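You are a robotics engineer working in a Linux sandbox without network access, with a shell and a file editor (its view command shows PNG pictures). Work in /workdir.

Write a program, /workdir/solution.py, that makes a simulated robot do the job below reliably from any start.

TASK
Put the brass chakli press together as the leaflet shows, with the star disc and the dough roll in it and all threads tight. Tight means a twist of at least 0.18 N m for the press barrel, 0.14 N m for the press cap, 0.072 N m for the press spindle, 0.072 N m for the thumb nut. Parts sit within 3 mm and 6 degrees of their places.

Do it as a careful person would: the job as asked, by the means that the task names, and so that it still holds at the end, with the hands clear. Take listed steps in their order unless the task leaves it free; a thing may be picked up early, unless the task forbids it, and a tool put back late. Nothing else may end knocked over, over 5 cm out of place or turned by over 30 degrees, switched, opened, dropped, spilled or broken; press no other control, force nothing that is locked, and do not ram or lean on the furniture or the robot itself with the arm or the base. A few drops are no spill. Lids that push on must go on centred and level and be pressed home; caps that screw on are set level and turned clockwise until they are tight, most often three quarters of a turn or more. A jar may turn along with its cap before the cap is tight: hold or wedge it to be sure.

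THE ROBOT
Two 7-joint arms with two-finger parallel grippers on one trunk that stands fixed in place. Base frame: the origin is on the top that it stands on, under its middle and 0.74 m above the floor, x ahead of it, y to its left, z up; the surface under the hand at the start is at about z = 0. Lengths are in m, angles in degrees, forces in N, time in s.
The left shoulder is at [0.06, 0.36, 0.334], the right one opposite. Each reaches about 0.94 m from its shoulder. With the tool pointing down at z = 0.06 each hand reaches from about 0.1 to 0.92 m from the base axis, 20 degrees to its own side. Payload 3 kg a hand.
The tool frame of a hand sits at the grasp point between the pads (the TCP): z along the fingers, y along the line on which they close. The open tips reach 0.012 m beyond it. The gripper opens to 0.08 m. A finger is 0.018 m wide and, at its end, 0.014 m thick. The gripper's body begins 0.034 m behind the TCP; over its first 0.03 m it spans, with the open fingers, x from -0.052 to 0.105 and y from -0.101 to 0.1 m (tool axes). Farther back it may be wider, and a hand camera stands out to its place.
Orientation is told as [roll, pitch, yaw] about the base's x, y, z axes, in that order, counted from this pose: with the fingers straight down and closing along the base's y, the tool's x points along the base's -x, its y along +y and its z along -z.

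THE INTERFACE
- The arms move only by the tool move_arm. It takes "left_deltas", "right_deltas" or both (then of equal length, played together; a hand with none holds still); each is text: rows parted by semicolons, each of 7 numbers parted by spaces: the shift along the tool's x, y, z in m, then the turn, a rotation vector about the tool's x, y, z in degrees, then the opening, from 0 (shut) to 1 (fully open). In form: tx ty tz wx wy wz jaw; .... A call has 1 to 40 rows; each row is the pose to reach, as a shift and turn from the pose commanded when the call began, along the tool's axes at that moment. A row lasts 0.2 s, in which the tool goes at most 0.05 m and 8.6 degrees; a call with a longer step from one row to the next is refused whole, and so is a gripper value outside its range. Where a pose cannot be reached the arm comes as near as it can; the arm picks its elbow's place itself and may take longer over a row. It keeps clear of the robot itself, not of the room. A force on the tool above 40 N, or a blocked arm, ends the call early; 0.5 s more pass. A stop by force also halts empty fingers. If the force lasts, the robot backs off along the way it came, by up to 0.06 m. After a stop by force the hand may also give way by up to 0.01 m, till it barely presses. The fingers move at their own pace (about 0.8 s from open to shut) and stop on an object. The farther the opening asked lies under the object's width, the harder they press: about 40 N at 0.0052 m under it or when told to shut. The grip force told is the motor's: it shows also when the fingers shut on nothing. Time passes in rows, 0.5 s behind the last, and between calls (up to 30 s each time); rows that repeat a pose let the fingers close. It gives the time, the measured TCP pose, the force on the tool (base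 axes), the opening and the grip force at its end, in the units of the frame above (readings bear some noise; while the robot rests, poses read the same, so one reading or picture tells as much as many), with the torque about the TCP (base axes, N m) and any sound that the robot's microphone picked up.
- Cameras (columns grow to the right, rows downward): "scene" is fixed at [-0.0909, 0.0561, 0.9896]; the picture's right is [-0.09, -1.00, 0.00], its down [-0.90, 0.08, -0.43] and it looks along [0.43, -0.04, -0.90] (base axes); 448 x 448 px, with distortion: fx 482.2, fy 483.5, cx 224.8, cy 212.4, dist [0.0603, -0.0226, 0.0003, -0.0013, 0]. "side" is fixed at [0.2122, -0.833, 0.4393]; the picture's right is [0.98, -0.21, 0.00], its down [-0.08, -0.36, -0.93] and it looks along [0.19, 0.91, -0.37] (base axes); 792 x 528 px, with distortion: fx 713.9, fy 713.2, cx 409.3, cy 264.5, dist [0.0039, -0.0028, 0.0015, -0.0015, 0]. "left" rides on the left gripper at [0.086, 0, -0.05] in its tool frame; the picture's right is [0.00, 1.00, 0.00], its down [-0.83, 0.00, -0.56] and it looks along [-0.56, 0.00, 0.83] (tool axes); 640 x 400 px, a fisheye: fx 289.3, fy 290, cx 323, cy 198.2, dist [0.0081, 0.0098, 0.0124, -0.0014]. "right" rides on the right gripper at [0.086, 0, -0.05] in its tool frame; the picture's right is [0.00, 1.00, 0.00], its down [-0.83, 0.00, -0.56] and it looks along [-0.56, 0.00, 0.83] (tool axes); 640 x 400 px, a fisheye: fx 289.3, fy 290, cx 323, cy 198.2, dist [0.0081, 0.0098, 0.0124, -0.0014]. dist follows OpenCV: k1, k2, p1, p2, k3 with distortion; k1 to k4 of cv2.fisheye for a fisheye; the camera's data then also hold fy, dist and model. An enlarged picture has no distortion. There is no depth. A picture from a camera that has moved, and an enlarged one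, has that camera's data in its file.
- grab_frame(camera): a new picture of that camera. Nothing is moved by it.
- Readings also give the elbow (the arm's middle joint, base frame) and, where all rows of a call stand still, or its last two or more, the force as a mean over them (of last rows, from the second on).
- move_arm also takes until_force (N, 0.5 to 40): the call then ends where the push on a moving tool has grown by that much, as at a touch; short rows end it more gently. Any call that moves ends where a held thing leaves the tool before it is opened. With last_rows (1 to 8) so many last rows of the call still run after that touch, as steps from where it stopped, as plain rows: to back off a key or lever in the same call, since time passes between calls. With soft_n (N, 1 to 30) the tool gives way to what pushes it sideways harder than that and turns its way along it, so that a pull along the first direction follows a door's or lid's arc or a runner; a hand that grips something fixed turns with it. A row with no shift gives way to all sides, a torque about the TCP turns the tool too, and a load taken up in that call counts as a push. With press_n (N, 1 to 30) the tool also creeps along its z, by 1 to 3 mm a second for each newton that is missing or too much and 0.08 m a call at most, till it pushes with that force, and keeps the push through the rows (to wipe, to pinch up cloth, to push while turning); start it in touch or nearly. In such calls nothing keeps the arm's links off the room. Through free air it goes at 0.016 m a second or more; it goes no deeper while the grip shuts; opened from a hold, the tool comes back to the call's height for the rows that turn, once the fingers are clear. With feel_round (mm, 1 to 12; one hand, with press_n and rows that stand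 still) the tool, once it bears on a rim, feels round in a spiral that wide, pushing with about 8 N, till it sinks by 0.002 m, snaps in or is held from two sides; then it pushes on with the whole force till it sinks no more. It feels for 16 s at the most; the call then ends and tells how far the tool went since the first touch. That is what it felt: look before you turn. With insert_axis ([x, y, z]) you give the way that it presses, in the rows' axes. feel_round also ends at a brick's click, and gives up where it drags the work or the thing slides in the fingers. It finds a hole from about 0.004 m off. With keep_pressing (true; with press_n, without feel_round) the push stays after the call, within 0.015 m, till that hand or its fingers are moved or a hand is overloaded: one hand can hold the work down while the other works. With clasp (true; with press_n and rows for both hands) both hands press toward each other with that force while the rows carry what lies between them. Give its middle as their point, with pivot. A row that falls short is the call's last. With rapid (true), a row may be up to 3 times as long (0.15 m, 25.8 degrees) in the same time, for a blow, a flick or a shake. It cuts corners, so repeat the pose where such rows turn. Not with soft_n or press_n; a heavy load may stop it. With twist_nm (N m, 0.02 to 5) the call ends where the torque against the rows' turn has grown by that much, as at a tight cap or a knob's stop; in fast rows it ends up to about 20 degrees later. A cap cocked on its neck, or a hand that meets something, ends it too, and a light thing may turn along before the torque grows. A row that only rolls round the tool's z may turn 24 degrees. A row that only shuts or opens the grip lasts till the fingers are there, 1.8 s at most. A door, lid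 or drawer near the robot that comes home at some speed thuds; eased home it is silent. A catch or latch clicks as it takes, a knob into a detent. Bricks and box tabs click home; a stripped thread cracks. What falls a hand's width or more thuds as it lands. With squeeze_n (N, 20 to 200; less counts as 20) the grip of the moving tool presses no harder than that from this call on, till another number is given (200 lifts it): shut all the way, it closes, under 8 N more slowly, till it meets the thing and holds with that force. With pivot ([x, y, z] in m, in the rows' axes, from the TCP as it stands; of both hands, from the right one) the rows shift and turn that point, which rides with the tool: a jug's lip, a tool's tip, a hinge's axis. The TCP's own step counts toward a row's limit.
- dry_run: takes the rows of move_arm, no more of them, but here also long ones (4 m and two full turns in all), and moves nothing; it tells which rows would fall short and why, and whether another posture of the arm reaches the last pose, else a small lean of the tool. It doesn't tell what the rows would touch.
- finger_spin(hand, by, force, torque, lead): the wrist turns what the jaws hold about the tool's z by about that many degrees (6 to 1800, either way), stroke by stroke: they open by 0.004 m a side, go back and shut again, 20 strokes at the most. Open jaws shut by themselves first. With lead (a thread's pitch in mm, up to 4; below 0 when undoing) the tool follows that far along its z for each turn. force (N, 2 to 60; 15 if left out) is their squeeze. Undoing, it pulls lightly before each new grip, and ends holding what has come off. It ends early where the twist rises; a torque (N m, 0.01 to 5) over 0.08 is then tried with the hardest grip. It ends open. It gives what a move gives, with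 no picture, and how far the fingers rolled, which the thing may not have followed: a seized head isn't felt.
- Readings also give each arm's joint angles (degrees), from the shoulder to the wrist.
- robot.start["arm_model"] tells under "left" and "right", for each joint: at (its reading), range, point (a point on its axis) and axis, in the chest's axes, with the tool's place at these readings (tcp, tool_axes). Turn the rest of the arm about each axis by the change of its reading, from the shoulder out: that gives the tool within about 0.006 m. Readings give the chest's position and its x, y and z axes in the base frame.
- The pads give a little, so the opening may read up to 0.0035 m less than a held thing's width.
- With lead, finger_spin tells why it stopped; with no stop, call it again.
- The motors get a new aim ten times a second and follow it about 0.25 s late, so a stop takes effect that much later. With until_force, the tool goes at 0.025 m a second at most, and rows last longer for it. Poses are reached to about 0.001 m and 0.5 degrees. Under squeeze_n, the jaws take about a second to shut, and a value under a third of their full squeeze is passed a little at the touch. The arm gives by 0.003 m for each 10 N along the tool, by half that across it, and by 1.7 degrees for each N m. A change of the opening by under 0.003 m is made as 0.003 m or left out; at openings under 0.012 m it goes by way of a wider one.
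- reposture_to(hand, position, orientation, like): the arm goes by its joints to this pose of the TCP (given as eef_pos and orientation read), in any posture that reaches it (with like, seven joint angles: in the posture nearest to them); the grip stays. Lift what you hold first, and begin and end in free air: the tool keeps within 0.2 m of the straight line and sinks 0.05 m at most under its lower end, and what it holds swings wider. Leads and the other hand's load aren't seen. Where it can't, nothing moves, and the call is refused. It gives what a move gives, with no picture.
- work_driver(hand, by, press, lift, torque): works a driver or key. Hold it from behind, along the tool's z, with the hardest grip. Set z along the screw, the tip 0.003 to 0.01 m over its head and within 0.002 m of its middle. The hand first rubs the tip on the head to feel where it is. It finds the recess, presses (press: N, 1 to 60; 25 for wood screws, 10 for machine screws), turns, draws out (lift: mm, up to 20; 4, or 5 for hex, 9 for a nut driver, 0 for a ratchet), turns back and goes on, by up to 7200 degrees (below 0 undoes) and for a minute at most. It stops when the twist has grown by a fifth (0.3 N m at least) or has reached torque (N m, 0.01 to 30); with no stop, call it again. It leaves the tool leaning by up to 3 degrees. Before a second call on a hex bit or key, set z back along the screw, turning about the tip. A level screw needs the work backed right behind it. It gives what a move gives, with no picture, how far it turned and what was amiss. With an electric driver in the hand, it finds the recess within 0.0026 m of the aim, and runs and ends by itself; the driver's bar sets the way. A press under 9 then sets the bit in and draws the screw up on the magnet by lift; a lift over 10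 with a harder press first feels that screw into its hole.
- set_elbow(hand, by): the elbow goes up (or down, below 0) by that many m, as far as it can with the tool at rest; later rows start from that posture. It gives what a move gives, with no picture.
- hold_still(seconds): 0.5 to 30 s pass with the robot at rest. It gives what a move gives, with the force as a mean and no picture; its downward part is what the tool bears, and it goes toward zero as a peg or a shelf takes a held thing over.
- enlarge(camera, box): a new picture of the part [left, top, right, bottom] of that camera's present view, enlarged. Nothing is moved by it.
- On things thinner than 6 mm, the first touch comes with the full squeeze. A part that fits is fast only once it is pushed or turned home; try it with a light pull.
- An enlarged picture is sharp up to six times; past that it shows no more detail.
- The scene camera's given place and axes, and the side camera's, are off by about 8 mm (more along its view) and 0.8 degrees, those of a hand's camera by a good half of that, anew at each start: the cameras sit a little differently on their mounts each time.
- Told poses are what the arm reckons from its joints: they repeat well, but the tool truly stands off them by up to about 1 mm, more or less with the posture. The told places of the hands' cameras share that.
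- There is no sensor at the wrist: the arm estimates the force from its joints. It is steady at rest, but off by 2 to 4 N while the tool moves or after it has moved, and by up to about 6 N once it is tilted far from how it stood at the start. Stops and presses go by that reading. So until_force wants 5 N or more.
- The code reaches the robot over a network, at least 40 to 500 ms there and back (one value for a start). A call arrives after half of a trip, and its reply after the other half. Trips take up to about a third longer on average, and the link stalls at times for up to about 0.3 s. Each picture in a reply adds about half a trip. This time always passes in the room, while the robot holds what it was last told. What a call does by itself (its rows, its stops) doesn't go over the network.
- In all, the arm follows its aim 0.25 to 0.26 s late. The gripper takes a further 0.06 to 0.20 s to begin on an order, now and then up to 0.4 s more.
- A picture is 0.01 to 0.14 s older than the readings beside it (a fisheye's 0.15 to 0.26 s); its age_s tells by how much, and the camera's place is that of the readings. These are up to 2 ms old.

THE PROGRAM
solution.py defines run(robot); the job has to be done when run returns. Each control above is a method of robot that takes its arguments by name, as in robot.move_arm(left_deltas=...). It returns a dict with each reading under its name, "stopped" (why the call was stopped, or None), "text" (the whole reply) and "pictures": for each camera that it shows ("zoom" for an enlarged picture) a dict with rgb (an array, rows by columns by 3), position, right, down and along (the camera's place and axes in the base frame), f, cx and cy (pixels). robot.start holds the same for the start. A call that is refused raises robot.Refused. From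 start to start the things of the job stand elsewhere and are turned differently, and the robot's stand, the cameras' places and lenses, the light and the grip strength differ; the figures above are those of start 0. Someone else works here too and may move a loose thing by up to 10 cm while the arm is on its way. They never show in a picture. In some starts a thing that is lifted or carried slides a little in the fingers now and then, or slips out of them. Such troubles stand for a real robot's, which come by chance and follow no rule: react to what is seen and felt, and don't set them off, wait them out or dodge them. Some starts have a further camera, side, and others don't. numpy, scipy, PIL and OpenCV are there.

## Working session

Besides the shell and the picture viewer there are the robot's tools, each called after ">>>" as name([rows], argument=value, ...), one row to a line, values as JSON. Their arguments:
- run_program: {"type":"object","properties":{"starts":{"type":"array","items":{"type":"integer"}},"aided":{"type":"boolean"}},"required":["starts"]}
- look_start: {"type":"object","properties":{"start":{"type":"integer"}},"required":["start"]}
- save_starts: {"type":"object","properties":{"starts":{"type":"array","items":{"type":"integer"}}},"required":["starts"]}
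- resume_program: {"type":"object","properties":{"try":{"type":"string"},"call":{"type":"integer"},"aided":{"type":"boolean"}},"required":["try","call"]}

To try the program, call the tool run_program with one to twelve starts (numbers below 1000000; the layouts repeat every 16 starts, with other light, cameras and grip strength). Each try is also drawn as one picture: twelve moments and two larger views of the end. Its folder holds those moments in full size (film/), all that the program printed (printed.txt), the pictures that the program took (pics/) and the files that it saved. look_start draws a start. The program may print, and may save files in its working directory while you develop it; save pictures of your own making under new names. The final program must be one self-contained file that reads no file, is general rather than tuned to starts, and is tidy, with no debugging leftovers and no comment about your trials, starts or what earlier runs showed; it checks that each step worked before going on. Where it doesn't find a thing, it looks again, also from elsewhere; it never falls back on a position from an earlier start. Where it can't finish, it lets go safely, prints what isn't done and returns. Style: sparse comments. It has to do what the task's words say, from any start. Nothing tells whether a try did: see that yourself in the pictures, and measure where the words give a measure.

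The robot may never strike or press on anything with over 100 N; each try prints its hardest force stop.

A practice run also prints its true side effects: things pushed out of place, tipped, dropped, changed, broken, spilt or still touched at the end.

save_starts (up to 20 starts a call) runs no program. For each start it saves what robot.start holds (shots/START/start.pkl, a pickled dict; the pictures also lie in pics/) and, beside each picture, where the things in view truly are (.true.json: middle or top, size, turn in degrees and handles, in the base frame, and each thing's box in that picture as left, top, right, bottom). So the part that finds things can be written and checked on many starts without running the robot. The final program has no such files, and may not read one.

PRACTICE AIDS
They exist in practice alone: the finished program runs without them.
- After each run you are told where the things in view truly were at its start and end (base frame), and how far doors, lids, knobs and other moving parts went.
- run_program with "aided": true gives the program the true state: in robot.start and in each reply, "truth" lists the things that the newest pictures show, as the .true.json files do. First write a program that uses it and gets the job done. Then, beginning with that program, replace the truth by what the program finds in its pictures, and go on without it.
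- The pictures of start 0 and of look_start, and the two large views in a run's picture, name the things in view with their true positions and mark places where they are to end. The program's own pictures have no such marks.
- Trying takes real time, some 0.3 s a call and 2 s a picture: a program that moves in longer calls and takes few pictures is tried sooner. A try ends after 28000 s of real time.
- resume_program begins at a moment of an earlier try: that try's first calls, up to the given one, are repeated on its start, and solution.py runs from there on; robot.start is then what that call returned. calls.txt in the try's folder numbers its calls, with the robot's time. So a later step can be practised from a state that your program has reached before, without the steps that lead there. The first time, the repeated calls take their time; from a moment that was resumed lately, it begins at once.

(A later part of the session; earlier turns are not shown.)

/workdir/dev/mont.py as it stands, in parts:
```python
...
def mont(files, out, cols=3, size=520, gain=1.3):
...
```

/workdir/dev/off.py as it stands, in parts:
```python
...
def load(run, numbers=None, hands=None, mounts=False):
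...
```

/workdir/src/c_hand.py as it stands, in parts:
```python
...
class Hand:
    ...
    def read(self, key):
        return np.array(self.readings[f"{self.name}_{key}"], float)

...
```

```bash
cd /workdir && cat src/f_find.py src/g_motion.py
```

```text
# ---------------------------------------------------------------- finding things in wide views

class Plan:
    """The table top seen from above, as a grid on which the views vote."""

    def __init__(self, views, low, high, cell):
        self.views, self.low, self.cell = views, np.array(low), cell
        axes = [np.arange(a, b, cell) for a, b in zip(low, high)]
        self.grid = np.stack(np.meshgrid(*axes, indexing="ij"), axis=-1)
        self.layers = {}

    def layer(self, tint, z, blind=None):
        """How well the views agree that the tint fills each cell at this height."""
        if (tint, z) not in self.layers:
            points = np.column_stack([self.grid.reshape(-1, 2), np.full(self.grid[..., 0].size, z)])
            total, count = np.zeros(len(points)), np.zeros(len(points))
            for view in self.views:
                pixels = view.project(points)
                seen = view.inside(pixels, 1)
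                seen[seen] = ~hidden(view, points[seen])
                if tint == "bare":
                    value = np.maximum(*(sample(likeness(view, t), pixels[seen]) for t in ("white", "brass")))
                else:
                    value = sample(likeness(view, tint), pixels[seen])
                total[seen] += value
                count[seen] += 1
            agreed = (total / np.maximum(count, 1)) ** 3 * (count >= 2)
            if blind is not None:
                agreed *= blind.distance(points) > 0.004
            self.layers[tint, z] = agreed.reshape(self.grid.shape[:2]).astype(np.float32)
        return self.layers[tint, z]

    def match(self, shape, where, heights, tint, band, blind=None):
        """For each cell, how well a shape set there is filled inside and free around."""
        n = int(np.ceil((norm(apply(where, shape.points)[:, :2]).max() + band) / self.cell))
        patch = np.stack(np.meshgrid(*[np.arange(-n, n + 1) * self.cell] * 2, indexing="ij"), axis=-1)
        score, inner, outer = [], 0, 0
        for z in heights:
            local = apply(inverse(where), np.dstack([patch, np.full(patch.shape[:2], z)]))
            filled = shape.distance(local) < 0.3 * self.cell
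            if shape.bore:
                filled &= norm(local[..., :2]) > 0.019
            around = cv2.distanceTransform(np.uint8(~filled), cv2.DIST_L2, 3) * self.cell
            free = (around > 1.1 * self.cell) & (around < band + self.cell)
            score.append((self.layer(tint, z, blind), filled, free))
            inner, outer = inner + filled.sum(), outer + free.sum()
        return sum(cv2.filter2D(layer, -1, np.float32(filled / max(inner, 1) - 0.8 * free / max(outer, 1)),
                                borderType=cv2.BORDER_CONSTANT) for layer, filled, free in score)

    def peaks(self, scores, poses, count, apart):
        best, which = np.max(scores, axis=0), np.argmax(scores, axis=0)
        found = []
        for _ in range(count):
            cell = np.unravel_index(best.argmax(), best.shape)
            if best[cell] < 0.12:
                break
            found.append((best[cell], shift(*self.grid[cell]) @ poses[which[cell]]))
            best[norm(self.grid - self.grid[cell]) < apart] = -1
        return found


FLAT = ((0.03, 0.03, 0.0005), (0.05, 0.05, 10))


def find_furniture(views):
    """The leaflet on its easel and the two boards."""
    plan = Plan(views, (0.05, -0.55), (0.75, 0.6), 6 * MM)
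    poses = [turn(EZ, yaw) for yaw in range(-30, 31, 3)]
    found = plan.peaks([plan.match(LEAFLET, p, [0.002], "bare", 0.02) for p in poses], poses, 2, 0.05)
    leaflets = [fit(Thing(LEAFLET, where), views, 2 * COARSE, FLAT, 1 * MM) for _, where in found]
    if not leaflets:
        raise Trouble("the leaflet is not in sight")
    leaflet = max(leaflets, key=lambda t: t.quality)
    plan.layers.clear()
    poses = [turn(EZ, yaw) for yaw in range(-90, 90, 5)]
    scores = [plan.match(BOARD, p, [0.006], "bare", 0.015, leaflet) for p in poses]
    boards = [max((fit(Thing(BOARD, where @ turn(EZ, yaw)), views, 1.5 * COARSE, FLAT, 1 * MM) for yaw in (0, 90)),
                  key=lambda t: t.quality) for _, where in plan.peaks(scores, poses, 2, 0.2)]
    return leaflet, boards


def ground(boards, points):
    """The height of whatever flat top lies under the points."""
    points = np.array(points, float)
    points[..., 2] = BOARD.height / 2
    return BOARD.height * np.any([np.zeros(points.shape[:-1], bool)] + [b.distance(points) < 0 for b in boards], axis=0)


def filling(thing, views, tint):
    """The mean likeness of a tint inside a thing's silhouette."""
    inner = np.vstack([p[::7] * 0.75 + 0.25 * p.mean(axis=0) for p in thing.shape.pieces])
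    if thing.shape.bore:
        inner[:, :2] = unit(inner[:, :2]) * 0.025
    points = apply(thing.where, inner)
    values = []
    for view in views:
        pixels = view.project(points)
        values += list(sample(likeness(view, tint), pixels[view.inside(pixels) & ~hidden(view, points)]))
    return np.mean(values) if values else 0.0


def judge(thing, views):
    """Weighs a fit's edges by how well its colour suits the part."""
    if thing.shape is CRANK:
        knob = Thing(KNOB, thing.where)
        suits = filling(thing, views, "crank") * (0.6 + 0.4 * ramp(filling(knob, views, "knob"), 0.1, 0.4))
    else:
        pale = ramp(filling(thing, views, "dough") * 1.5 - filling(thing, views, "deep") * 2.55, 0.0, 0.25)
        suits = filling(thing, views, thing.shape.tint) * (0.7 + 0.3 * (pale if thing.shape is DOUGH else 1 - pale))
    return replace(thing, quality=thing.quality * suits)


def candidates(plan, shape, leaflet, boards, count=3):
    """Fits of a part at the likeliest places, for each way in which it can rest."""
    found = []
    tint = "crank" if shape is CRANK else shape.tint
    rests = shape.rests()
    lifts = [0.004] * len(rests)
    if shape is DISC:
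        rests, lifts = [rests[0]] * 2, [0.004, BOARD.height + PEDESTAL.height]
    if shape is SPINDLE:
        lifts[0] = BOARD.height
    for rest, lift in zip(rests, lifts):
        on_axis = shape.turned and abs(rest[2, 2]) > 0.99
        poses = [shift(z=lift) @ turn(EZ, yaw) @ rest for yaw in ([0] if on_axis else range(0, 360, 15))]
        top = apply(poses[0], shape.points)[:, 2].max()
        heights = [z for z in (0.005, 0.011, 0.017, 0.023, 0.032, 0.044, 0.06, 0.08, 0.1) if lift < z < top]
        if shape is SPINDLE and on_axis:
            heights = [z for z in heights if z > 0.05]
        scores = [plan.match(shape, p, heights, tint, 0.006, leaflet) for p in poses]
        peaks = plan.peaks(scores, poses, count + 2 * (shape is DISC) + on_axis, 0.025)
        for score, where in peaks:
            if score > 0.5 * peaks[0][0]:
                found.append(refit(Thing(shape, where), plan.views, boards))
    return found


def refit(thing, views, boards):
    near = sorted(views, key=lambda v: norm(v.camera[:3, 3] - thing.middle))
    near = [v for v in near if v.inside(v.project(thing.middle), 5) and not hidden(v, thing.middle[None])[0]][:4]
    thing = judge(fit(thing, near, COARSE, (0.01, 15), 0.7 * MM, 60), near)
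    points = apply(thing.where, thing.shape.points)
    air = np.min(points[:, 2] - ground(boards, points))
    afloat = abs(air) > 0.005 and not (thing.shape is DISC and abs(air - PEDESTAL.height) < 0.004)
    return replace(thing, quality=thing.quality * (0.5 if afloat else 1) * (len(near) > 1))


def overlap(a, b):
    """How deep two things stand in each other."""
    if norm(a.middle - b.middle) > a.shape.reach + b.shape.reach:
        return 0.0
    return -min(x.distance(np.vstack([apply(y.where, y.shape.points[::5]), y.middle])).min() for x, y in ((a, b), (b, a)))


def choose(found, wanted, known=()):
    """The best fits that do not stand in each other, as many of each shape as wanted."""
    chosen = []
    for thing in sorted(found, key=lambda t: -t.quality * t.shape.reach ** 0.15):
        room = wanted.count(thing.shape) > sum(t.shape is thing.shape for t in chosen)
        if room and thing.quality > 0.25 and all(overlap(thing, t) < 0.004 for t in [*chosen, *known]):
            chosen.append(thing)
    return chosen


# ---------------------------------------------------------------- keeping clear

def hand_balls(gap):
    """The gripper as balls (x, y, z, radius) in the tool's frame; the pads come first."""
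    half = gap / 2 / MM
    pads = [(x, side * (half + y), z, 3) for side in (-1, 1) for x in (-6, 0, 6) for y in (3, 11) for z in (9, 2, -5)]
    rest = [(x, side * (half + y), z, 7) for side in (-1, 1) for x in (-4, 4)
            for y, z in ((13, -13), (15, -21), (10, -29), (20, -29))]
    rest += [(0, y, z, 21) for y in range(-80, 81, 20) for z in (-55, -95)]
    rest += [(x, y, -44, 10) for x in (-11, 11) for y in range(-91, 92, 14)]
    rest += [(x, y, z, 14) for x in (-18, 18) for y in (-36, -12, 12, 36) for z in (-52, -80)]
    rest += [(-43, y, z, 9) for y in (-7, 7) for z in (-52, -78)]
    rest += [(93, 0, -61, 25), (62, 0, -78, 12), (42, 0, -85, 12), (-40, 35, -135, 28), (-40, -35, -135, 28)]
    return np.array(pads + rest) * MM


PAD_BALLS = 36
POST = np.array([(0.02, 0, 0.04, 0.07), (0.035, 0, 0.09, 0.05)] + [(0, 0, z, 0.045) for z in np.arange(0.12, 0.9, 0.04)])


def between(points, radii, balls):
    squares = np.sum(points ** 2, -1)[..., None] + np.sum(balls[:, :3] ** 2, -1) - 2 * points @ balls[:, :3].T
    return (np.sqrt(np.maximum(squares, 0)) - balls[:, 3]).min(axis=-1) - radii


class Room:
    """What is known to stand on the table, and the ways round it."""

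    def __init__(self, hands):
        self.hands = hands
        self.leaflet = None
        self.boards, self.fixtures, self.things = [], [], []
        self.solid = np.vstack([POST] + [hand.arm.column for hand in hands])

    def clearance(self, points, radii, skip=()):
        """The least distance of each set of balls from the table, the robot's trunk and all things."""
        radii = np.broadcast_to(radii, points.shape[:-1])
        room = np.minimum(points[..., 2] - radii, between(points, radii, self.solid))
        for thing in [self.leaflet, *self.boards, *self.fixtures, *self.things]:
            if thing is not None and thing not in skip:
                near = norm(points - thing.middle) - radii < thing.shape.reach + 0.04
                room[near] = np.minimum(room[near], thing.distance(points[near]) - radii[near])
        return room.min(axis=-1)

    def tool_clearance(self, tools, gap, load=None, skip=()):
        balls = hand_balls(gap)
        if load is not None:
            points = apply(load.where, load.shape.points[::9])
            balls = np.vstack([balls, np.column_stack([points, np.zeros(len(points))])])
        tools = np.asarray(tools)
        return np.concatenate([self.clearance(balls[:, :3] @ part[:, :3, :3].transpose(0, 2, 1) + part[:, None, :3, 3],
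                                              balls[:, 3], skip) for part in np.array_split(tools, len(tools) // 200 + 1)])

    def arm_clearance(self, hand, postures):
        """How far an arm stays from the room, the other arm and itself."""
        arm, other = hand.arm, hand.other
        links, tools = arm.balls(postures), arm.forward(postures)
        balls = hand_balls(FULL_GAP)[PAD_BALLS::3]
        palm = balls[:, :3] @ tools[:, :3, :3].transpose(0, 2, 1) + tools[:, None, :3, 3]
        outer = arm.link_of > 3
        room = self.clearance(links[:, outer], arm.radii[outer])
        room = np.minimum(room, between(links, arm.radii, POST).min(axis=1))
        neighbour = np.vstack([other.bulk(), np.column_stack([apply(other.tool, balls[:, :3]), balls[:, 3]])])
        for points, radii in ((links, arm.radii), (palm, balls[:, 3])):
            room = np.minimum(room, between(points, radii, neighbour).min(axis=1) - 0.025)
        inner = slice(0, 11)
        own = norm(palm[:, :, None] - links[:, None, inner]) - balls[:, 3, None] - arm.radii[inner]
        return np.minimum(room, own.min(axis=(1, 2)))

    def postures(self, hand, paths, near=None):
        """For each path of tool poses the easiest clear postures along it, and a cost (inf where there are none)."""
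        paths = np.asarray(paths)
        q, cost = hand.arm.postures(paths[:, 0])
        kinds = cost.shape[1]
        q, cost = q.reshape(-1, 7), cost.ravel()
        if near is not None:
            cost = cost + norm((q - near) * (1, 1, 1, 1, 1, 1, 0.4)) / 150
        along = np.repeat(q[:, None], paths.shape[1], axis=1)
        for k in range(paths.shape[1]):
            live = np.flatnonzero(np.isfinite(cost))
            if len(live) == 0:
                break
            if k:
                along[live, k], reached = hand.arm.solve(paths[live // kinds, k], along[live, k - 1], rounds=8)
                fine = reached & (hand.arm.margin(along[live, k]).min(axis=1) > 2.5)
                cost[live] += np.where(fine, np.maximum(0, hand.arm.strain(along[live, k]) - cost[live]), np.inf)
            room = self.arm_clearance(hand, along[live, k])
            cost[live] += np.where(room > 0.004, 1 - ramp(room, 0.004, 0.03), np.inf)
        best = cost.reshape(-1, kinds).argmin(axis=1) + kinds * np.arange(len(paths))
        return along[best], cost[best]

    def passable(self, hand, a, b, margin):
        count = int(np.abs(b - a).max() / 2.5) + 2
        postures = np.linspace(a, b, count)
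        tools = hand.arm.forward(postures)
        places = tools[:, :3, 3]
        line = unit(places[-1] - places[0])
        astray = norm(np.cross(places - places[0], line)).max()
        if astray > 0.17 or places[:, 2].min() < min(places[0, 2], places[-1, 2]) - 0.04:
            return False
        needed = np.minimum(margin + 0.1 * norm(places - places[0]), margin + 0.1 * norm(places - places[-1]))
        return bool(np.all(self.tool_clearance(tools, hand.opening, hand.load) >= np.minimum(needed, 0.025))
                    and np.all(self.arm_clearance(hand, postures) >= min(margin, 0.002)))

    def route(self, hand, goal):
        """Postures that lead to the goal without a touch, by the shortest of some ways."""
        start = hand.joints
        ends = hand.arm.forward(np.array([start, goal]))
        margin = min(0.008, self.tool_clearance(ends, hand.opening, hand.load).min() - 0.002,
                     self.arm_clearance(hand, np.array([start, goal])).min() - 0.002)
        if self.passable(hand, start, goal, margin):
            return [goal]
        stops = []
        for q, tool in zip((start, goal), ends):
            raised = np.array([shift(z=rise) @ tool for rise in (0.05, 0.12, 0.22)])
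            found, reached = hand.arm.solve(raised, np.tile(q, (3, 1)), 0.5, 20)
            stops.append([q] + list(found[reached]))
        middle = ends[:, :3, 3].mean(axis=0)
        spots = [(x, y, z) for x in (0.3, 0.42) for y in (middle[1], *ends[:, 1, 3]) for z in (0.3, 0.42)]
        found, cost = self.postures(hand, [[pointing_down(spot, 0)] for spot in spots])
        overhead = [np.append(q[0, :6], (start[6] + goal[6]) / 2) for q in found[np.isfinite(cost)]]
        ways = [[start, a, *via, b, goal] for a in stops[0] for b in stops[1] for via in [[]] + [[q] for q in overhead]]
        tested = {}
        for way in sorted(ways, key=lambda w: sum(d + 25 * (d > 0) for d in np.abs(np.diff(w, axis=0)).max(axis=1))):
            legs = [(a, b) for a, b in zip(way, way[1:]) if a is not b]
            for a, b in legs:
                if (id(a), id(b)) not in tested:
                    tested[id(a), id(b)] = self.passable(hand, a, b, margin)
                if not tested[id(a), id(b)]:
                    break
            else:
                return [b for _, b in legs]
        raise Trouble(f"no clear way for the {hand.name} arm")

    def travel(self, hand, goal):
        if np.abs(goal - hand.joints).max() > 0.5:
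            for posture in self.route(hand, goal):
                hand.repose(posture)

    def park(self, hand):
        side = np.sign(hand.arm.shoulder[1])
        if norm(hand.tool[:3, 3] - (0.36, side * 0.52, 0.46)) > 0.01:
            posture = hand.arm.postures([pointing_down((0.36, side * 0.52, 0.46), -side * 20)])
            self.travel(hand, posture[0][0, posture[1][0].argmin()])

    def vantage(self, hand, eyes, target):
        """The easiest clear posture in which the camera looks at the target from one of the given places."""
        tools = np.array([frame(eye, np.subtract(target, eye)) @ turn(EZ, roll) @ turn(EX, -10) @ inverse(LENS)
                          for eye in eyes for roll in range(0, 360, 30)])
        tools = tools[self.tool_clearance(tools, hand.opening, hand.load) > 0.02]
        if len(tools):
            found, cost = self.postures(hand, tools[:, None], hand.joints)
            cost = cost + (angle(tools[:, :3, 2], -EZ) / 45) ** 2
            if np.isfinite(cost.min()):
                return found[cost.argmin(), 0]
        raise Trouble(f"the {hand.name} camera cannot get to look there")
```

```bash
cd /workdir && cat dev/dbg.py dev/off.py dev/mont.py dev/e4.py dev/t5.py
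```

```text
# ---- development helpers (not part of the final program)
import pickle, time, os, sys
np.set_printoptions(precision=4, suppress=True, linewidth=220)
TRUTH = {}
CALLS = [0]
VIEWS = [0]
_call = Hand.call
def _logged(self, control, **a):
    CALLS[0] += 1
    try:
        r = _call(self, control, **a)
    except Trouble as e:
        log('   #%d %s REFUSED %s' % (CALLS[0], control, e)); raise
    for t in r.get('truth', []): TRUTH[t['name']] = t
    if control not in ('enlarge', 'dry_run'):
        opts = {k: v for k, v in a.items() if not k.endswith('deltas') and k not in ('hand', 'position', 'orientation', 'like')}
        last = [v.split('; ') for k, v in a.items() if k.endswith('deltas')]
        last = '%d rows to %s' % (len(last[0]), ' '.join('%g' % round(float(x), 4 if i < 3 else 2) for i, x in enumerate(last[0][-1].split()))) if last else ''
        log('   #%d %s %s %s -> %s' % (CALLS[0], control, last, opts or '', state(self, r)), quiet=True)
    elif control == 'dry_run':
        log('   #%d dry_run %s' % (CALLS[0], r['text']), quiet=True)
    return r
Hand.call = _logged
_STD = ('eef_pos', 'orientation', 'contact_force', 'wrist_torque', 'finger_gap', 'grip_force', 'joint angles', 'elbow', 'mean force')
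def state(h, r=None):
    L = h.readings; n = h.name
    extra = {k: v for k, v in (r or {}).items() if not k.endswith(_STD) and not k.startswith('chest') and 'joints allow' not in k and k not in ('time', 'text', 'truth', 'pictures', 'stopped')}
    return '%s t%.1f p%s o%s F%s Tz%.2f gap%.4f g%.0f q%s %s %s' % (n[0], L['time'], L[n+'_eef_pos'], L[n+'_orientation'], L[n+'_contact_force'], h.roll_torque, h.gap, L[n+'_grip_force'], [round(a) for a in L[n+'_joint angles']], ('STOP ' + L['stopped']) if L['stopped'] else '', extra or '')
def log(*a, quiet=True):
    with open('log.txt', 'a') as f: print(*a, file=f)
    if not quiet: print(*a)
_look = Hand.look
def _saved_look(self, *a, **k):
    v = _look(self, *a, **k); VIEWS[0] += 1; v.number = VIEWS[0]
    pickle.dump(dict(rgb=cv2.imencode('.png', v.rgb)[1], told=v.told, f=v.f, centre=v.centre, hand=self.name, mount=self.mount, tool=v.tool, gap=v.gap, shades=v.shades, joints=self.joints, truth=dict(TRUTH), call=CALLS[0]), open('v%03d.pkl' % VIEWS[0], 'wb'))
    log('   #%d view %d' % (CALLS[0], VIEWS[0]))
    return v
Hand.look = _saved_look
def truth(name):
    return [t for n, t in TRUTH.items() if name in n and 'board' not in n and 'leaflet' not in n][0]
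def make_hands(robot):
    for t in robot.start.get('truth', []): TRUTH[t['name']] = t
    readings = dict(robot.start)
    L, R = Hand(robot, 'left', readings), Hand(robot, 'right', readings)
    L.other, R.other = R, L
    return L, R
def best_q(h, T):
    q, s = h.arm.postures([T]); i = s[0].argmin()
    return q[0, i] if np.isfinite(s[0, i]) else None
# offline helpers: load the sources and saved views
import glob, pickle, time, sys, types
for _f in sorted(glob.glob('/workdir/src/*.py')): exec(compile(open(_f).read(), _f, 'exec'))
sys.path.insert(0, '/workdir/dev')
from mont import mont
np.set_printoptions(precision=4, suppress=True, linewidth=220)
class FakeHand:
    def __init__(s, name): s.name = name; s.mount = np.eye(4); s.bias = 0.0
def load(run, numbers=None, hands=None, mounts=False):
    hands = hands or {h: FakeHand(h) for h in HANDS}; out = []
    files = sorted(glob.glob(f'/workdir/runs/{run}/v[0-9]*.pkl')) if numbers is None else [f'/workdir/runs/{run}/v{n:03d}.pkl' for n in numbers]
    for f in files:
        d = pickle.load(open(f, 'rb'))
        if mounts: hands[d['hand']].mount = d['mount']
        v = View(cv2.imdecode(d['rgb'], 1), d['told'], d['f'], d['centre'], hands[d['hand']], d['tool'], d['gap'], d['shades'])
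        v.truth = d['truth']; v.joints = d['joints']; out.append(v)
    return out, hands
def tr(v, name):
    return [t for n, t in v.truth.items() if name in n and (('board' not in n and 'leaflet' not in n) or name in ('disc board', 'crank board', 'press leaflet'))][0]
def draw(v, things, edges=True, crop=None, scale=1, gain=1.4):
    im = cv2.resize(np.clip(v.rgb[:, :, ::-1]*gain, 0, 255).astype(np.uint8), None, fx=scale, fy=scale, interpolation=cv2.INTER_CUBIC)
    for t in things:
        X, px, n = outline(t.shape, t.where, v, v.camera, 200)
        if not len(X): continue
        for p in px: cv2.circle(im, tuple(np.int32(((p+0.5)*scale-0.5)*8)), 4, (255, 255, 0), -1, cv2.LINE_AA, 3)
        if edges:
            e, c = find_edges(v, 'crank' if t.shape is CRANK else t.shape.tint, px, n, 6)
            for p, k in zip(px+e[:, None]*n, c):
                if k > 0.2: cv2.circle(im, tuple(np.int32(((p+0.5)*scale-0.5)*8)), 4, (255, 0, 255), -1, cv2.LINE_AA, 3)
    return im
def add_columns(V):
    col = np.array([(0.06, y, z, 0.078) for y in (0.36, -0.36) for z in np.arange(0, 0.36, 0.04)])
    for v in V: v.shades = np.vstack([v.shades, col])
def desc(t):
    return '%-10s mid %s lean %.1f axis %s head %.1f q %.2f' % (t.shape.name, np.round(t.middle*1000, 1), lean(t.where), np.round(t.where[:3, 2], 3), heading(t.where), t.quality)
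import sys, cv2, numpy as np
def mont(files, out, cols=3, size=520, gain=1.3):
    ims=[]
    for f in files:
        im=cv2.imread(f) if isinstance(f,str) else f
        s=size/max(im.shape[:2]); im=cv2.resize(im,None,fx=s,fy=s,interpolation=cv2.INTER_AREA if s<1 else cv2.INTER_CUBIC)
        im=np.clip(im*float(gain),0,255).astype(np.uint8)
        if isinstance(f,str): cv2.putText(im,f.split('/')[-1][:-4],(4,14),0,0.5,(0,255,255),1)
        ims.append(im)
    H=max(i.shape[0] for i in ims); W=max(i.shape[1] for i in ims)
    ims=[cv2.copyMakeBorder(i,0,H-i.shape[0],0,W-i.shape[1],0) for i in ims]
    while len(ims)%cols: ims.append(np.zeros_like(ims[0]))
    cv2.imwrite(out,np.vstack([np.hstack(ims[i:i+cols]) for i in range(0,len(ims),cols)]))
if __name__=='__main__':
    mont(sys.argv[4:], '/workdir/dev/v.png', int(sys.argv[1]), int(sys.argv[2]), float(sys.argv[3]))
def run(robot):
    L, R = make_hands(robot); room = Room((L, R))
    for h in (L, R):
        T = h.tool; T[2, 3] = 0.38; h.move(T, pace=0.04)
    room.park(L); room.park(R)
    dims = abs(truth('crank')['centre'][0]-0.401) < 0.002 and truth('crank')['tilt'] == 0 or abs(truth('crank')['centre'][0]-0.306) < 0.002
    for h, sg in ((L, 1), (R, -1)):
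        S = []
        for eye in ((0.33, 0.42, 0.44), (0.50, 0.22, 0.44), (0.30, 0.02, 0.44)):
            tg = np.array((0.3, sg*0.22, 0))
            room.travel(h, room.vantage(h, [np.array(eye)*(1, sg, 1)], tg)); S.append(h.look(tg, 0.25))
        learn_colours(h, S)
        ring = np.array(truth('ring')['centre'])
        for z, offs, yaws in ((0.24, (0.0, 0.0), (180, 90, 0)), (0.12, (0, 0), (0, 90, 180))):
            for yaw in yaws:
                q = best_q(h, pointing_down(ring + (*offs, z), -sg*90))
                q[6] += h.arm.roll_sign * sg * (yaw - 90)
                h.repose(q); h.rest(0.5); h.look(ring, 0.045)
        room.park(h)
    if not dims: return
    lf = truth_leaf = [t for n, t in TRUTH.items() if 'press leaflet' in n][0]
    room.leaflet = Thing(LEAFLET, pose(np.array(lf['centre'])*(1, 1, 0)) @ turn(EZ, lf['yaw']+90) @ shift(-0.096))
    for n in ('barrel', 'cap', 'spindle', 'crank', 'nut', 'dough', 'piston', 'star'):
        c = np.array(truth(n)['centre'])
        room.things.append(Thing(Shape(n, [lathe((45, 0), (45, truth(n)['foot_top_z'][1]*1000))], (0, 0, 20)), pose(c*(1, 1, 0))))
    for n, rad in (('barrel', 0.06), ('cap', 0.04), ('spindle', 0.055), ('crank', 0.05), ('nut', 0.02), ('dough', 0.04), ('piston', 0.035), ('star', 0.035), ('ring', 0.04)):
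        c = np.array(truth(n)['centre']); h = R if c[1] < 0.05 else L
        room.park(h.other)
        for az, el in ((0, 65), (120, 30), (180, 45), (240, 30), (90, 20)):
            eyes = [c + d*np.array([np.cos(np.radians(e))*np.cos(np.radians(a)), np.cos(np.radians(e))*np.sin(np.radians(a)), np.sin(np.radians(e))]) for a in (az-20, az, az+20) for e in (el, el+8) for d in (0.2,)]
            try:
                room.travel(h, room.vantage(h, eyes, c)); h.rest(); h.look(c, rad); log('VIEW', n, VIEWS[0])
            except Trouble as e: log('FAIL', n, az, el, e)
exec(open('/workdir/dev/off.py').read())
ims=[]
NAMES={RING:'ring',DISC:'disc',BARREL:'barrel',DOUGH:'dough',PISTON:'piston',CAP:'cap',SPINDLE:'spindle',CRANK:'crank',NUT:'nut'}
for r in sys.argv[1:]:
    V,H=load(r); add_columns(V); t0=time.time()
    for k,h in enumerate(HANDS):
        learn_colours(H[h],V[9*k:9*k+3]); C=V[9*k+3:9*k+9]
        t=Thing(RING,pose(np.array(tr(V[0],'ring')['centre'])*(1,1,0)))
        t=fit(t,C,np.r_[12*MM,COARSE],slack=((0.02,0.02,0.0003),0.05),wobble=0.15*MM,calibrate=True)
        t=fit(Thing(RING_FACE,t.where),C,FINE[2:],slack=((0.02,0.02,0.0003),0.05),wobble=0.15*MM,calibrate=True)
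        print(desc(t),'per view', [np.round((fit(t,[v],FINE[3:],slack=(0.02,0.05),wobble=1e-6).middle-t.middle)*1000,1).tolist() for v in C])
    S=V[:3]+V[9:12]
    leaf,boards=find_furniture(S)
    for b in [leaf]+boards: print(desc(b))
    print([ (tr(V[0],n)['centre'],tr(V[0],n)['yaw']) for n in ('press leaflet','crank board','disc board')], time.time()-t0)
    plan=Plan(S,(0.07,-0.5),(0.56,0.56),2.5*MM)
    found=[c for s in NAMES for c in candidates(plan,s,leaf,boards)]
    ch=choose(found,list(NAMES)+[DISC,DISC])
    for t in ch:
        T=min([x for n,x in V[0].truth.items() if NAMES[t.shape] in n and 'board' not in n],key=lambda x:norm(x['centre']-t.middle))
        c=apply(t.where,(t.shape.points.max(0)+t.shape.points.min(0))/2)
        others=sorted([f.quality for f in found if f.shape is t.shape and norm(f.middle-t.middle)>0.02],reverse=True)[:1]
        rivals=sorted([(round(float(f.quality),2),f.shape.name,round(float(lean(f.where)))) for f in found if f is not t and norm(f.middle-t.middle)<0.025],reverse=True)[:2]
        print('  %-10s q %.2f err %s lean %.0f/%d  elsewhere %s rivals %s'%(t.shape.name,t.quality,np.round((c-T['centre'])*1000),lean(t.where),T['tilt'],np.round(others,2),rivals))
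    print(len(ch),len(found),time.time()-t0)
    ims+=[draw(v,ch+[leaf]+boards,False,scale=2)[:900,100:1180] for v in (S[1],S[5])]
mont(ims,'dev/v.png',2,800,1.0)
```

```bash
cd /workdir && grep -E "VIEW|FAIL" runs/006_start12/log.txt | tr '\n' ';'; echo; grep -E "VIEW|FAIL" runs/006_start9/log.txt | tr '\n' ';'; echo; tail -3 runs/006_start1/log.txt | cut -c1-400; ls runs/006_start1 runs/006_start1/film
```

```text
VIEW barrel 19;VIEW barrel 20;VIEW barrel 21;VIEW barrel 22;VIEW barrel 23;VIEW cap 24;VIEW cap 25;VIEW cap 26;FAIL cap 240 30 the right camera cannot get to look there;VIEW cap 27;VIEW spindle 28;VIEW spindle 29;VIEW spindle 30;VIEW spindle 31;VIEW spindle 32;VIEW crank 33;VIEW crank 34;VIEW crank 35;VIEW crank 36;VIEW crank 37;VIEW nut 38;VIEW nut 39;VIEW nut 40;VIEW nut 41;VIEW nut 42;VIEW dough 43;VIEW dough 44;VIEW dough 45;VIEW dough 46;VIEW dough 47;VIEW piston 48;VIEW piston 49;FAIL piston 180 45 the left camera cannot get to look there;VIEW piston 50;VIEW piston 51;VIEW star 52;VIEW star 53;VIEW star 54;VIEW star 55;VIEW star 56;VIEW ring 57;VIEW ring 58;VIEW ring 59;VIEW ring 60;VIEW ring 61;
VIEW barrel 19;VIEW barrel 20;VIEW barrel 21;VIEW barrel 22;VIEW barrel 23;VIEW cap 24;VIEW cap 25;VIEW cap 26;FAIL cap 240 30 the right camera cannot get to look there;VIEW cap 27;VIEW spindle 28;VIEW spindle 29;VIEW spindle 30;VIEW spindle 31;VIEW spindle 32;VIEW crank 33;VIEW crank 34;FAIL crank 180 45 the right camera cannot get to look there;VIEW crank 35;FAIL crank 90 20 the right camera cannot get to look there;VIEW nut 36;VIEW nut 37;VIEW nut 38;VIEW nut 39;VIEW nut 40;VIEW dough 41;VIEW dough 42;FAIL dough 180 45 the left camera cannot get to look there;VIEW dough 43;VIEW dough 44;VIEW piston 45;VIEW piston 46;VIEW piston 47;VIEW piston 48;VIEW piston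 49;VIEW star 50;VIEW star 51;VIEW star 52;VIEW star 53;VIEW star 54;VIEW ring 55;VIEW ring 56;VIEW ring 57;VIEW ring 58;VIEW ring 59;
   #2 move_arm 4 rows to 0 0 -0.1318 0 0 0 1  -> r t2.6 p[0.5228, -0.0604, 0.3808] o[0.0, 0.0, 0.0] F[0.2, 0.7, -0.9] Tz0.11 gap0.0800 g0 q[27, -1, 6, 113, 0, 68, 33]  {'head pan, tilt': [16.5, 68.8]}
   #3 reposture_to   -> l t4.7 p[0.3603, 0.5202, 0.4598] o[-0.2, 0.0, -19.9] F[0.4, 0.0, -0.3] Tz-0.04 gap0.0800 g0 q[-18, -40, -7, 136, -4, 84, -43]  {'head pan, tilt': [16.5, 68.8]}
   #4 reposture_to   -> r t7.0 p[0.4282, -0.4581, 0.4562] o[-1.4, 0.4, 16.6] F[0.4, 0.8, -0.8] Tz0.05 gap0.0800 g0 q[-8, -33, -5, 132, -4, 80, -28] STOP stopped (right hand): the force on the tool passed its limit at 40 N (the readings are from after the stop); the commanded pose is now the measured one {'head pan, tilt': [16.5, 68.8], 'stops so far': '1, the hardest at 40 N', 'stopped (right hand
runs/006_start1:
calls.txt
film
film.png
log.txt
pics
printed.txt
solution.py

runs/006_start1/film:
00_0s.png
01_0s.png
02_0s.png
03_7s.png
04_7s.png
05_7s.png
06_7s.png
07_7s.png
08_7s.png
09_7s.png
10_7s.png
11_7s.png
```

View /workdir/runs/006_start1/film.png

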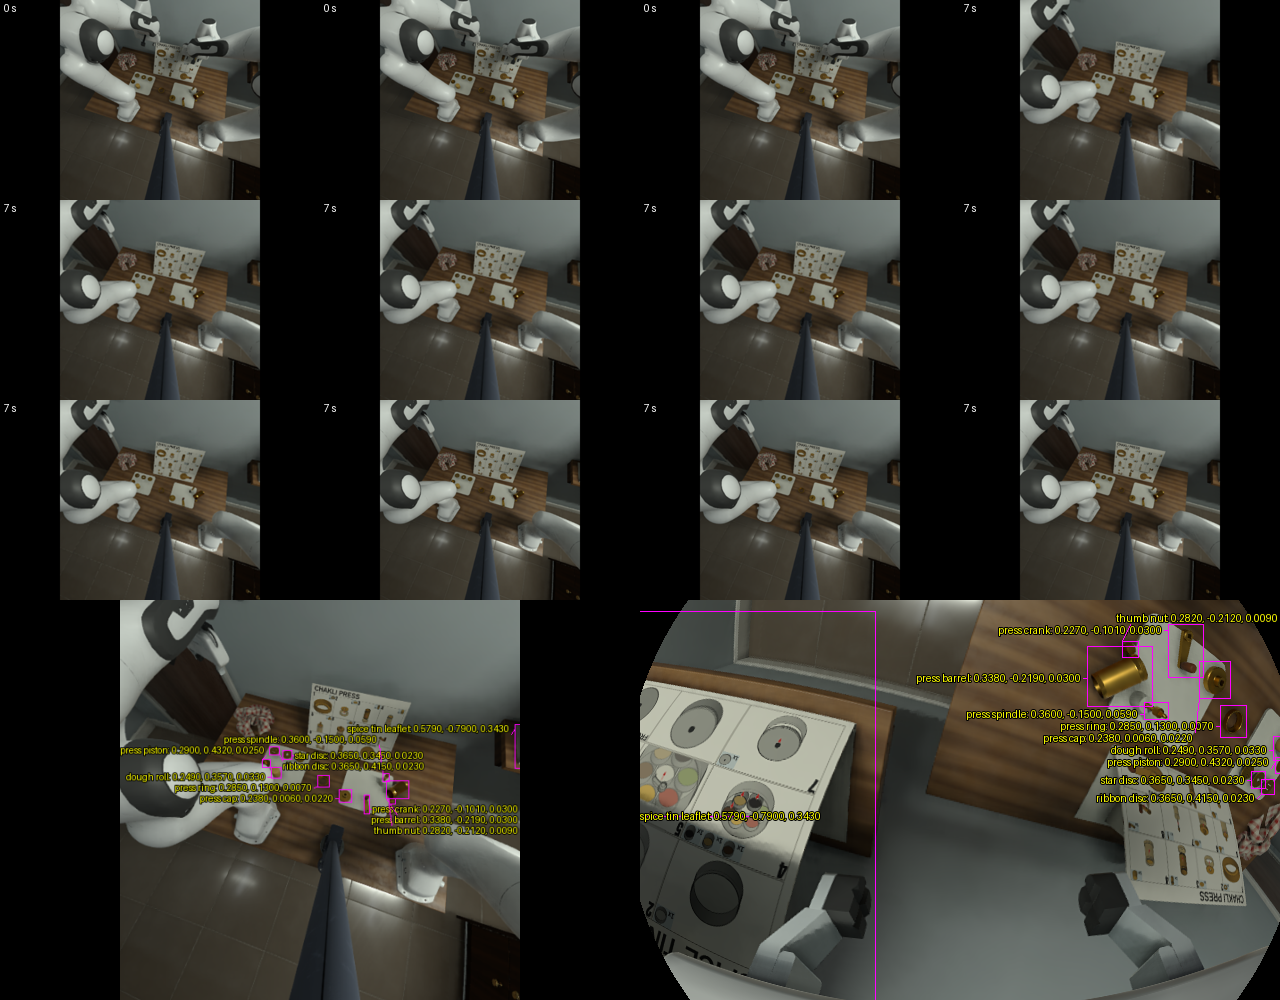

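```bash
cd /workdir && cat > dev/sv.py <<'EOF'
exec(open('/workdir/dev/off.py').read())
# usage: sv.py run cols size gain numbers...
run, cols, size, gain = sys.argv[1], int(sys.argv[2]), int(sys.argv[3]), float(sys.argv[4])
nums=[int(a) for a in sys.argv[5:]]
V,H=load(run,nums)
ims=[]
for n,v in zip(nums,V):
    im=np.ascontiguousarray(v.rgb[:,:,::-1]); cv2.putText(im,str(n),(4,24),0,0.8,(0,255,255),2); ims.append(im)
mont(ims,'/workdir/dev/v.png',cols,size,gain)
EOF
python3 dev/sv.py 006_start12 5 380 1.4 19 20 21 22 23 24 25 26 27 28 29 30 31 32 33 34 35 36 37 38
```

```text
(no output)
```

View /workdir/dev/v.png

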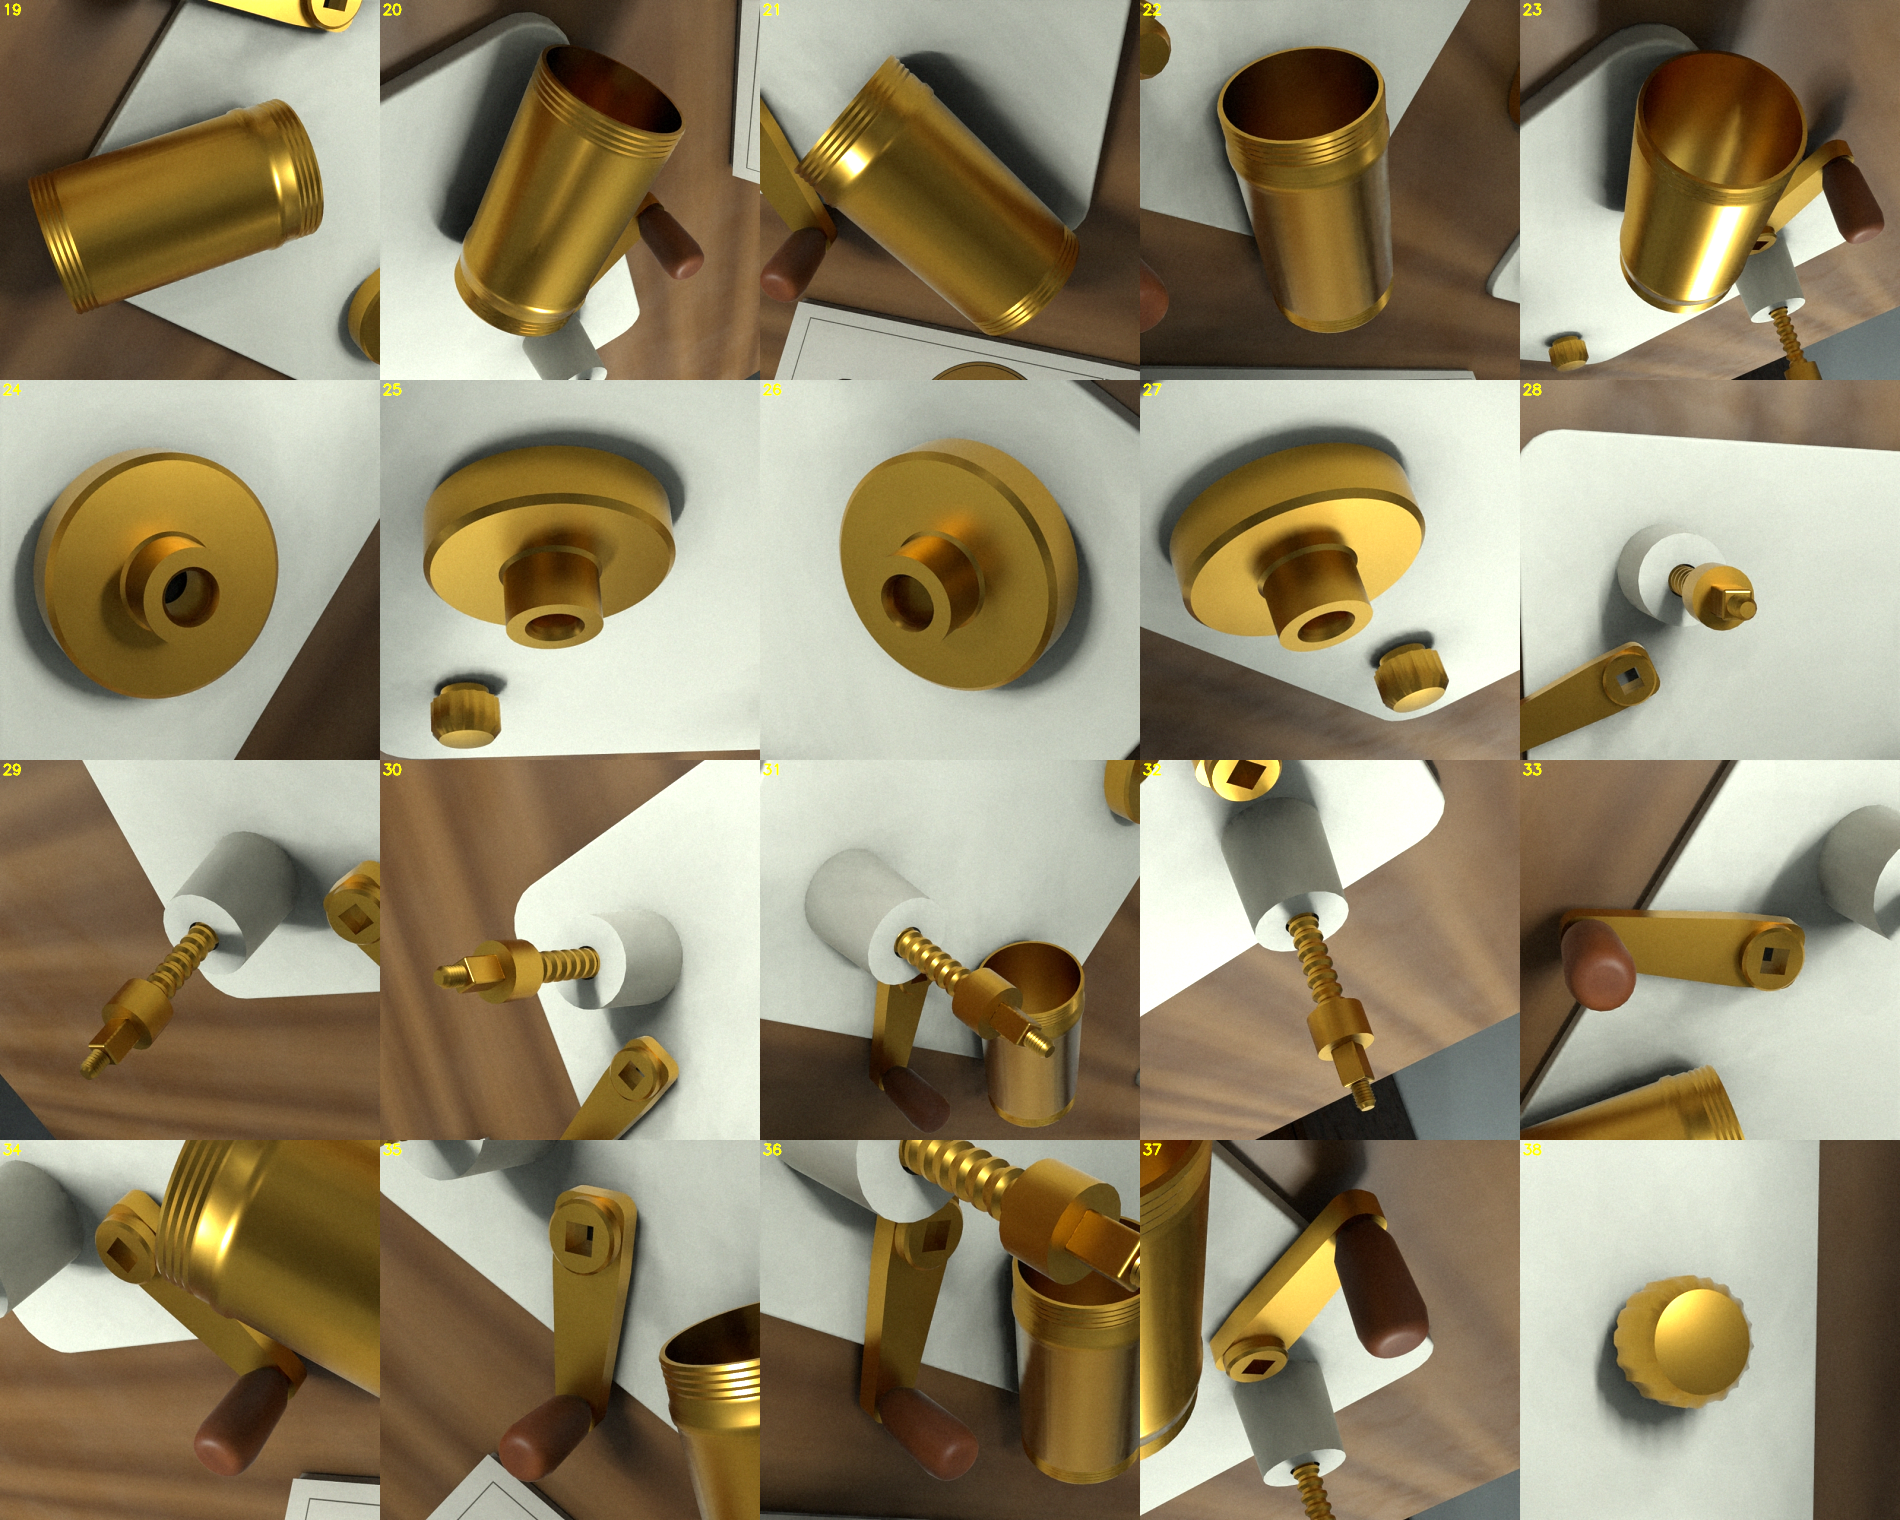

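```bash
cd /workdir && python3 dev/sv.py 006_start12 5 340 1.4 39 41 42 43 44 47 48 49 50 51 52 53 56 57 58 59 61 && cp dev/v.png dev/v1.png && python3 dev/sv.py 006_start9 5 340 1.4 33 34 35 36 37 38 39 40 41 42
```

```text
(no output)
```

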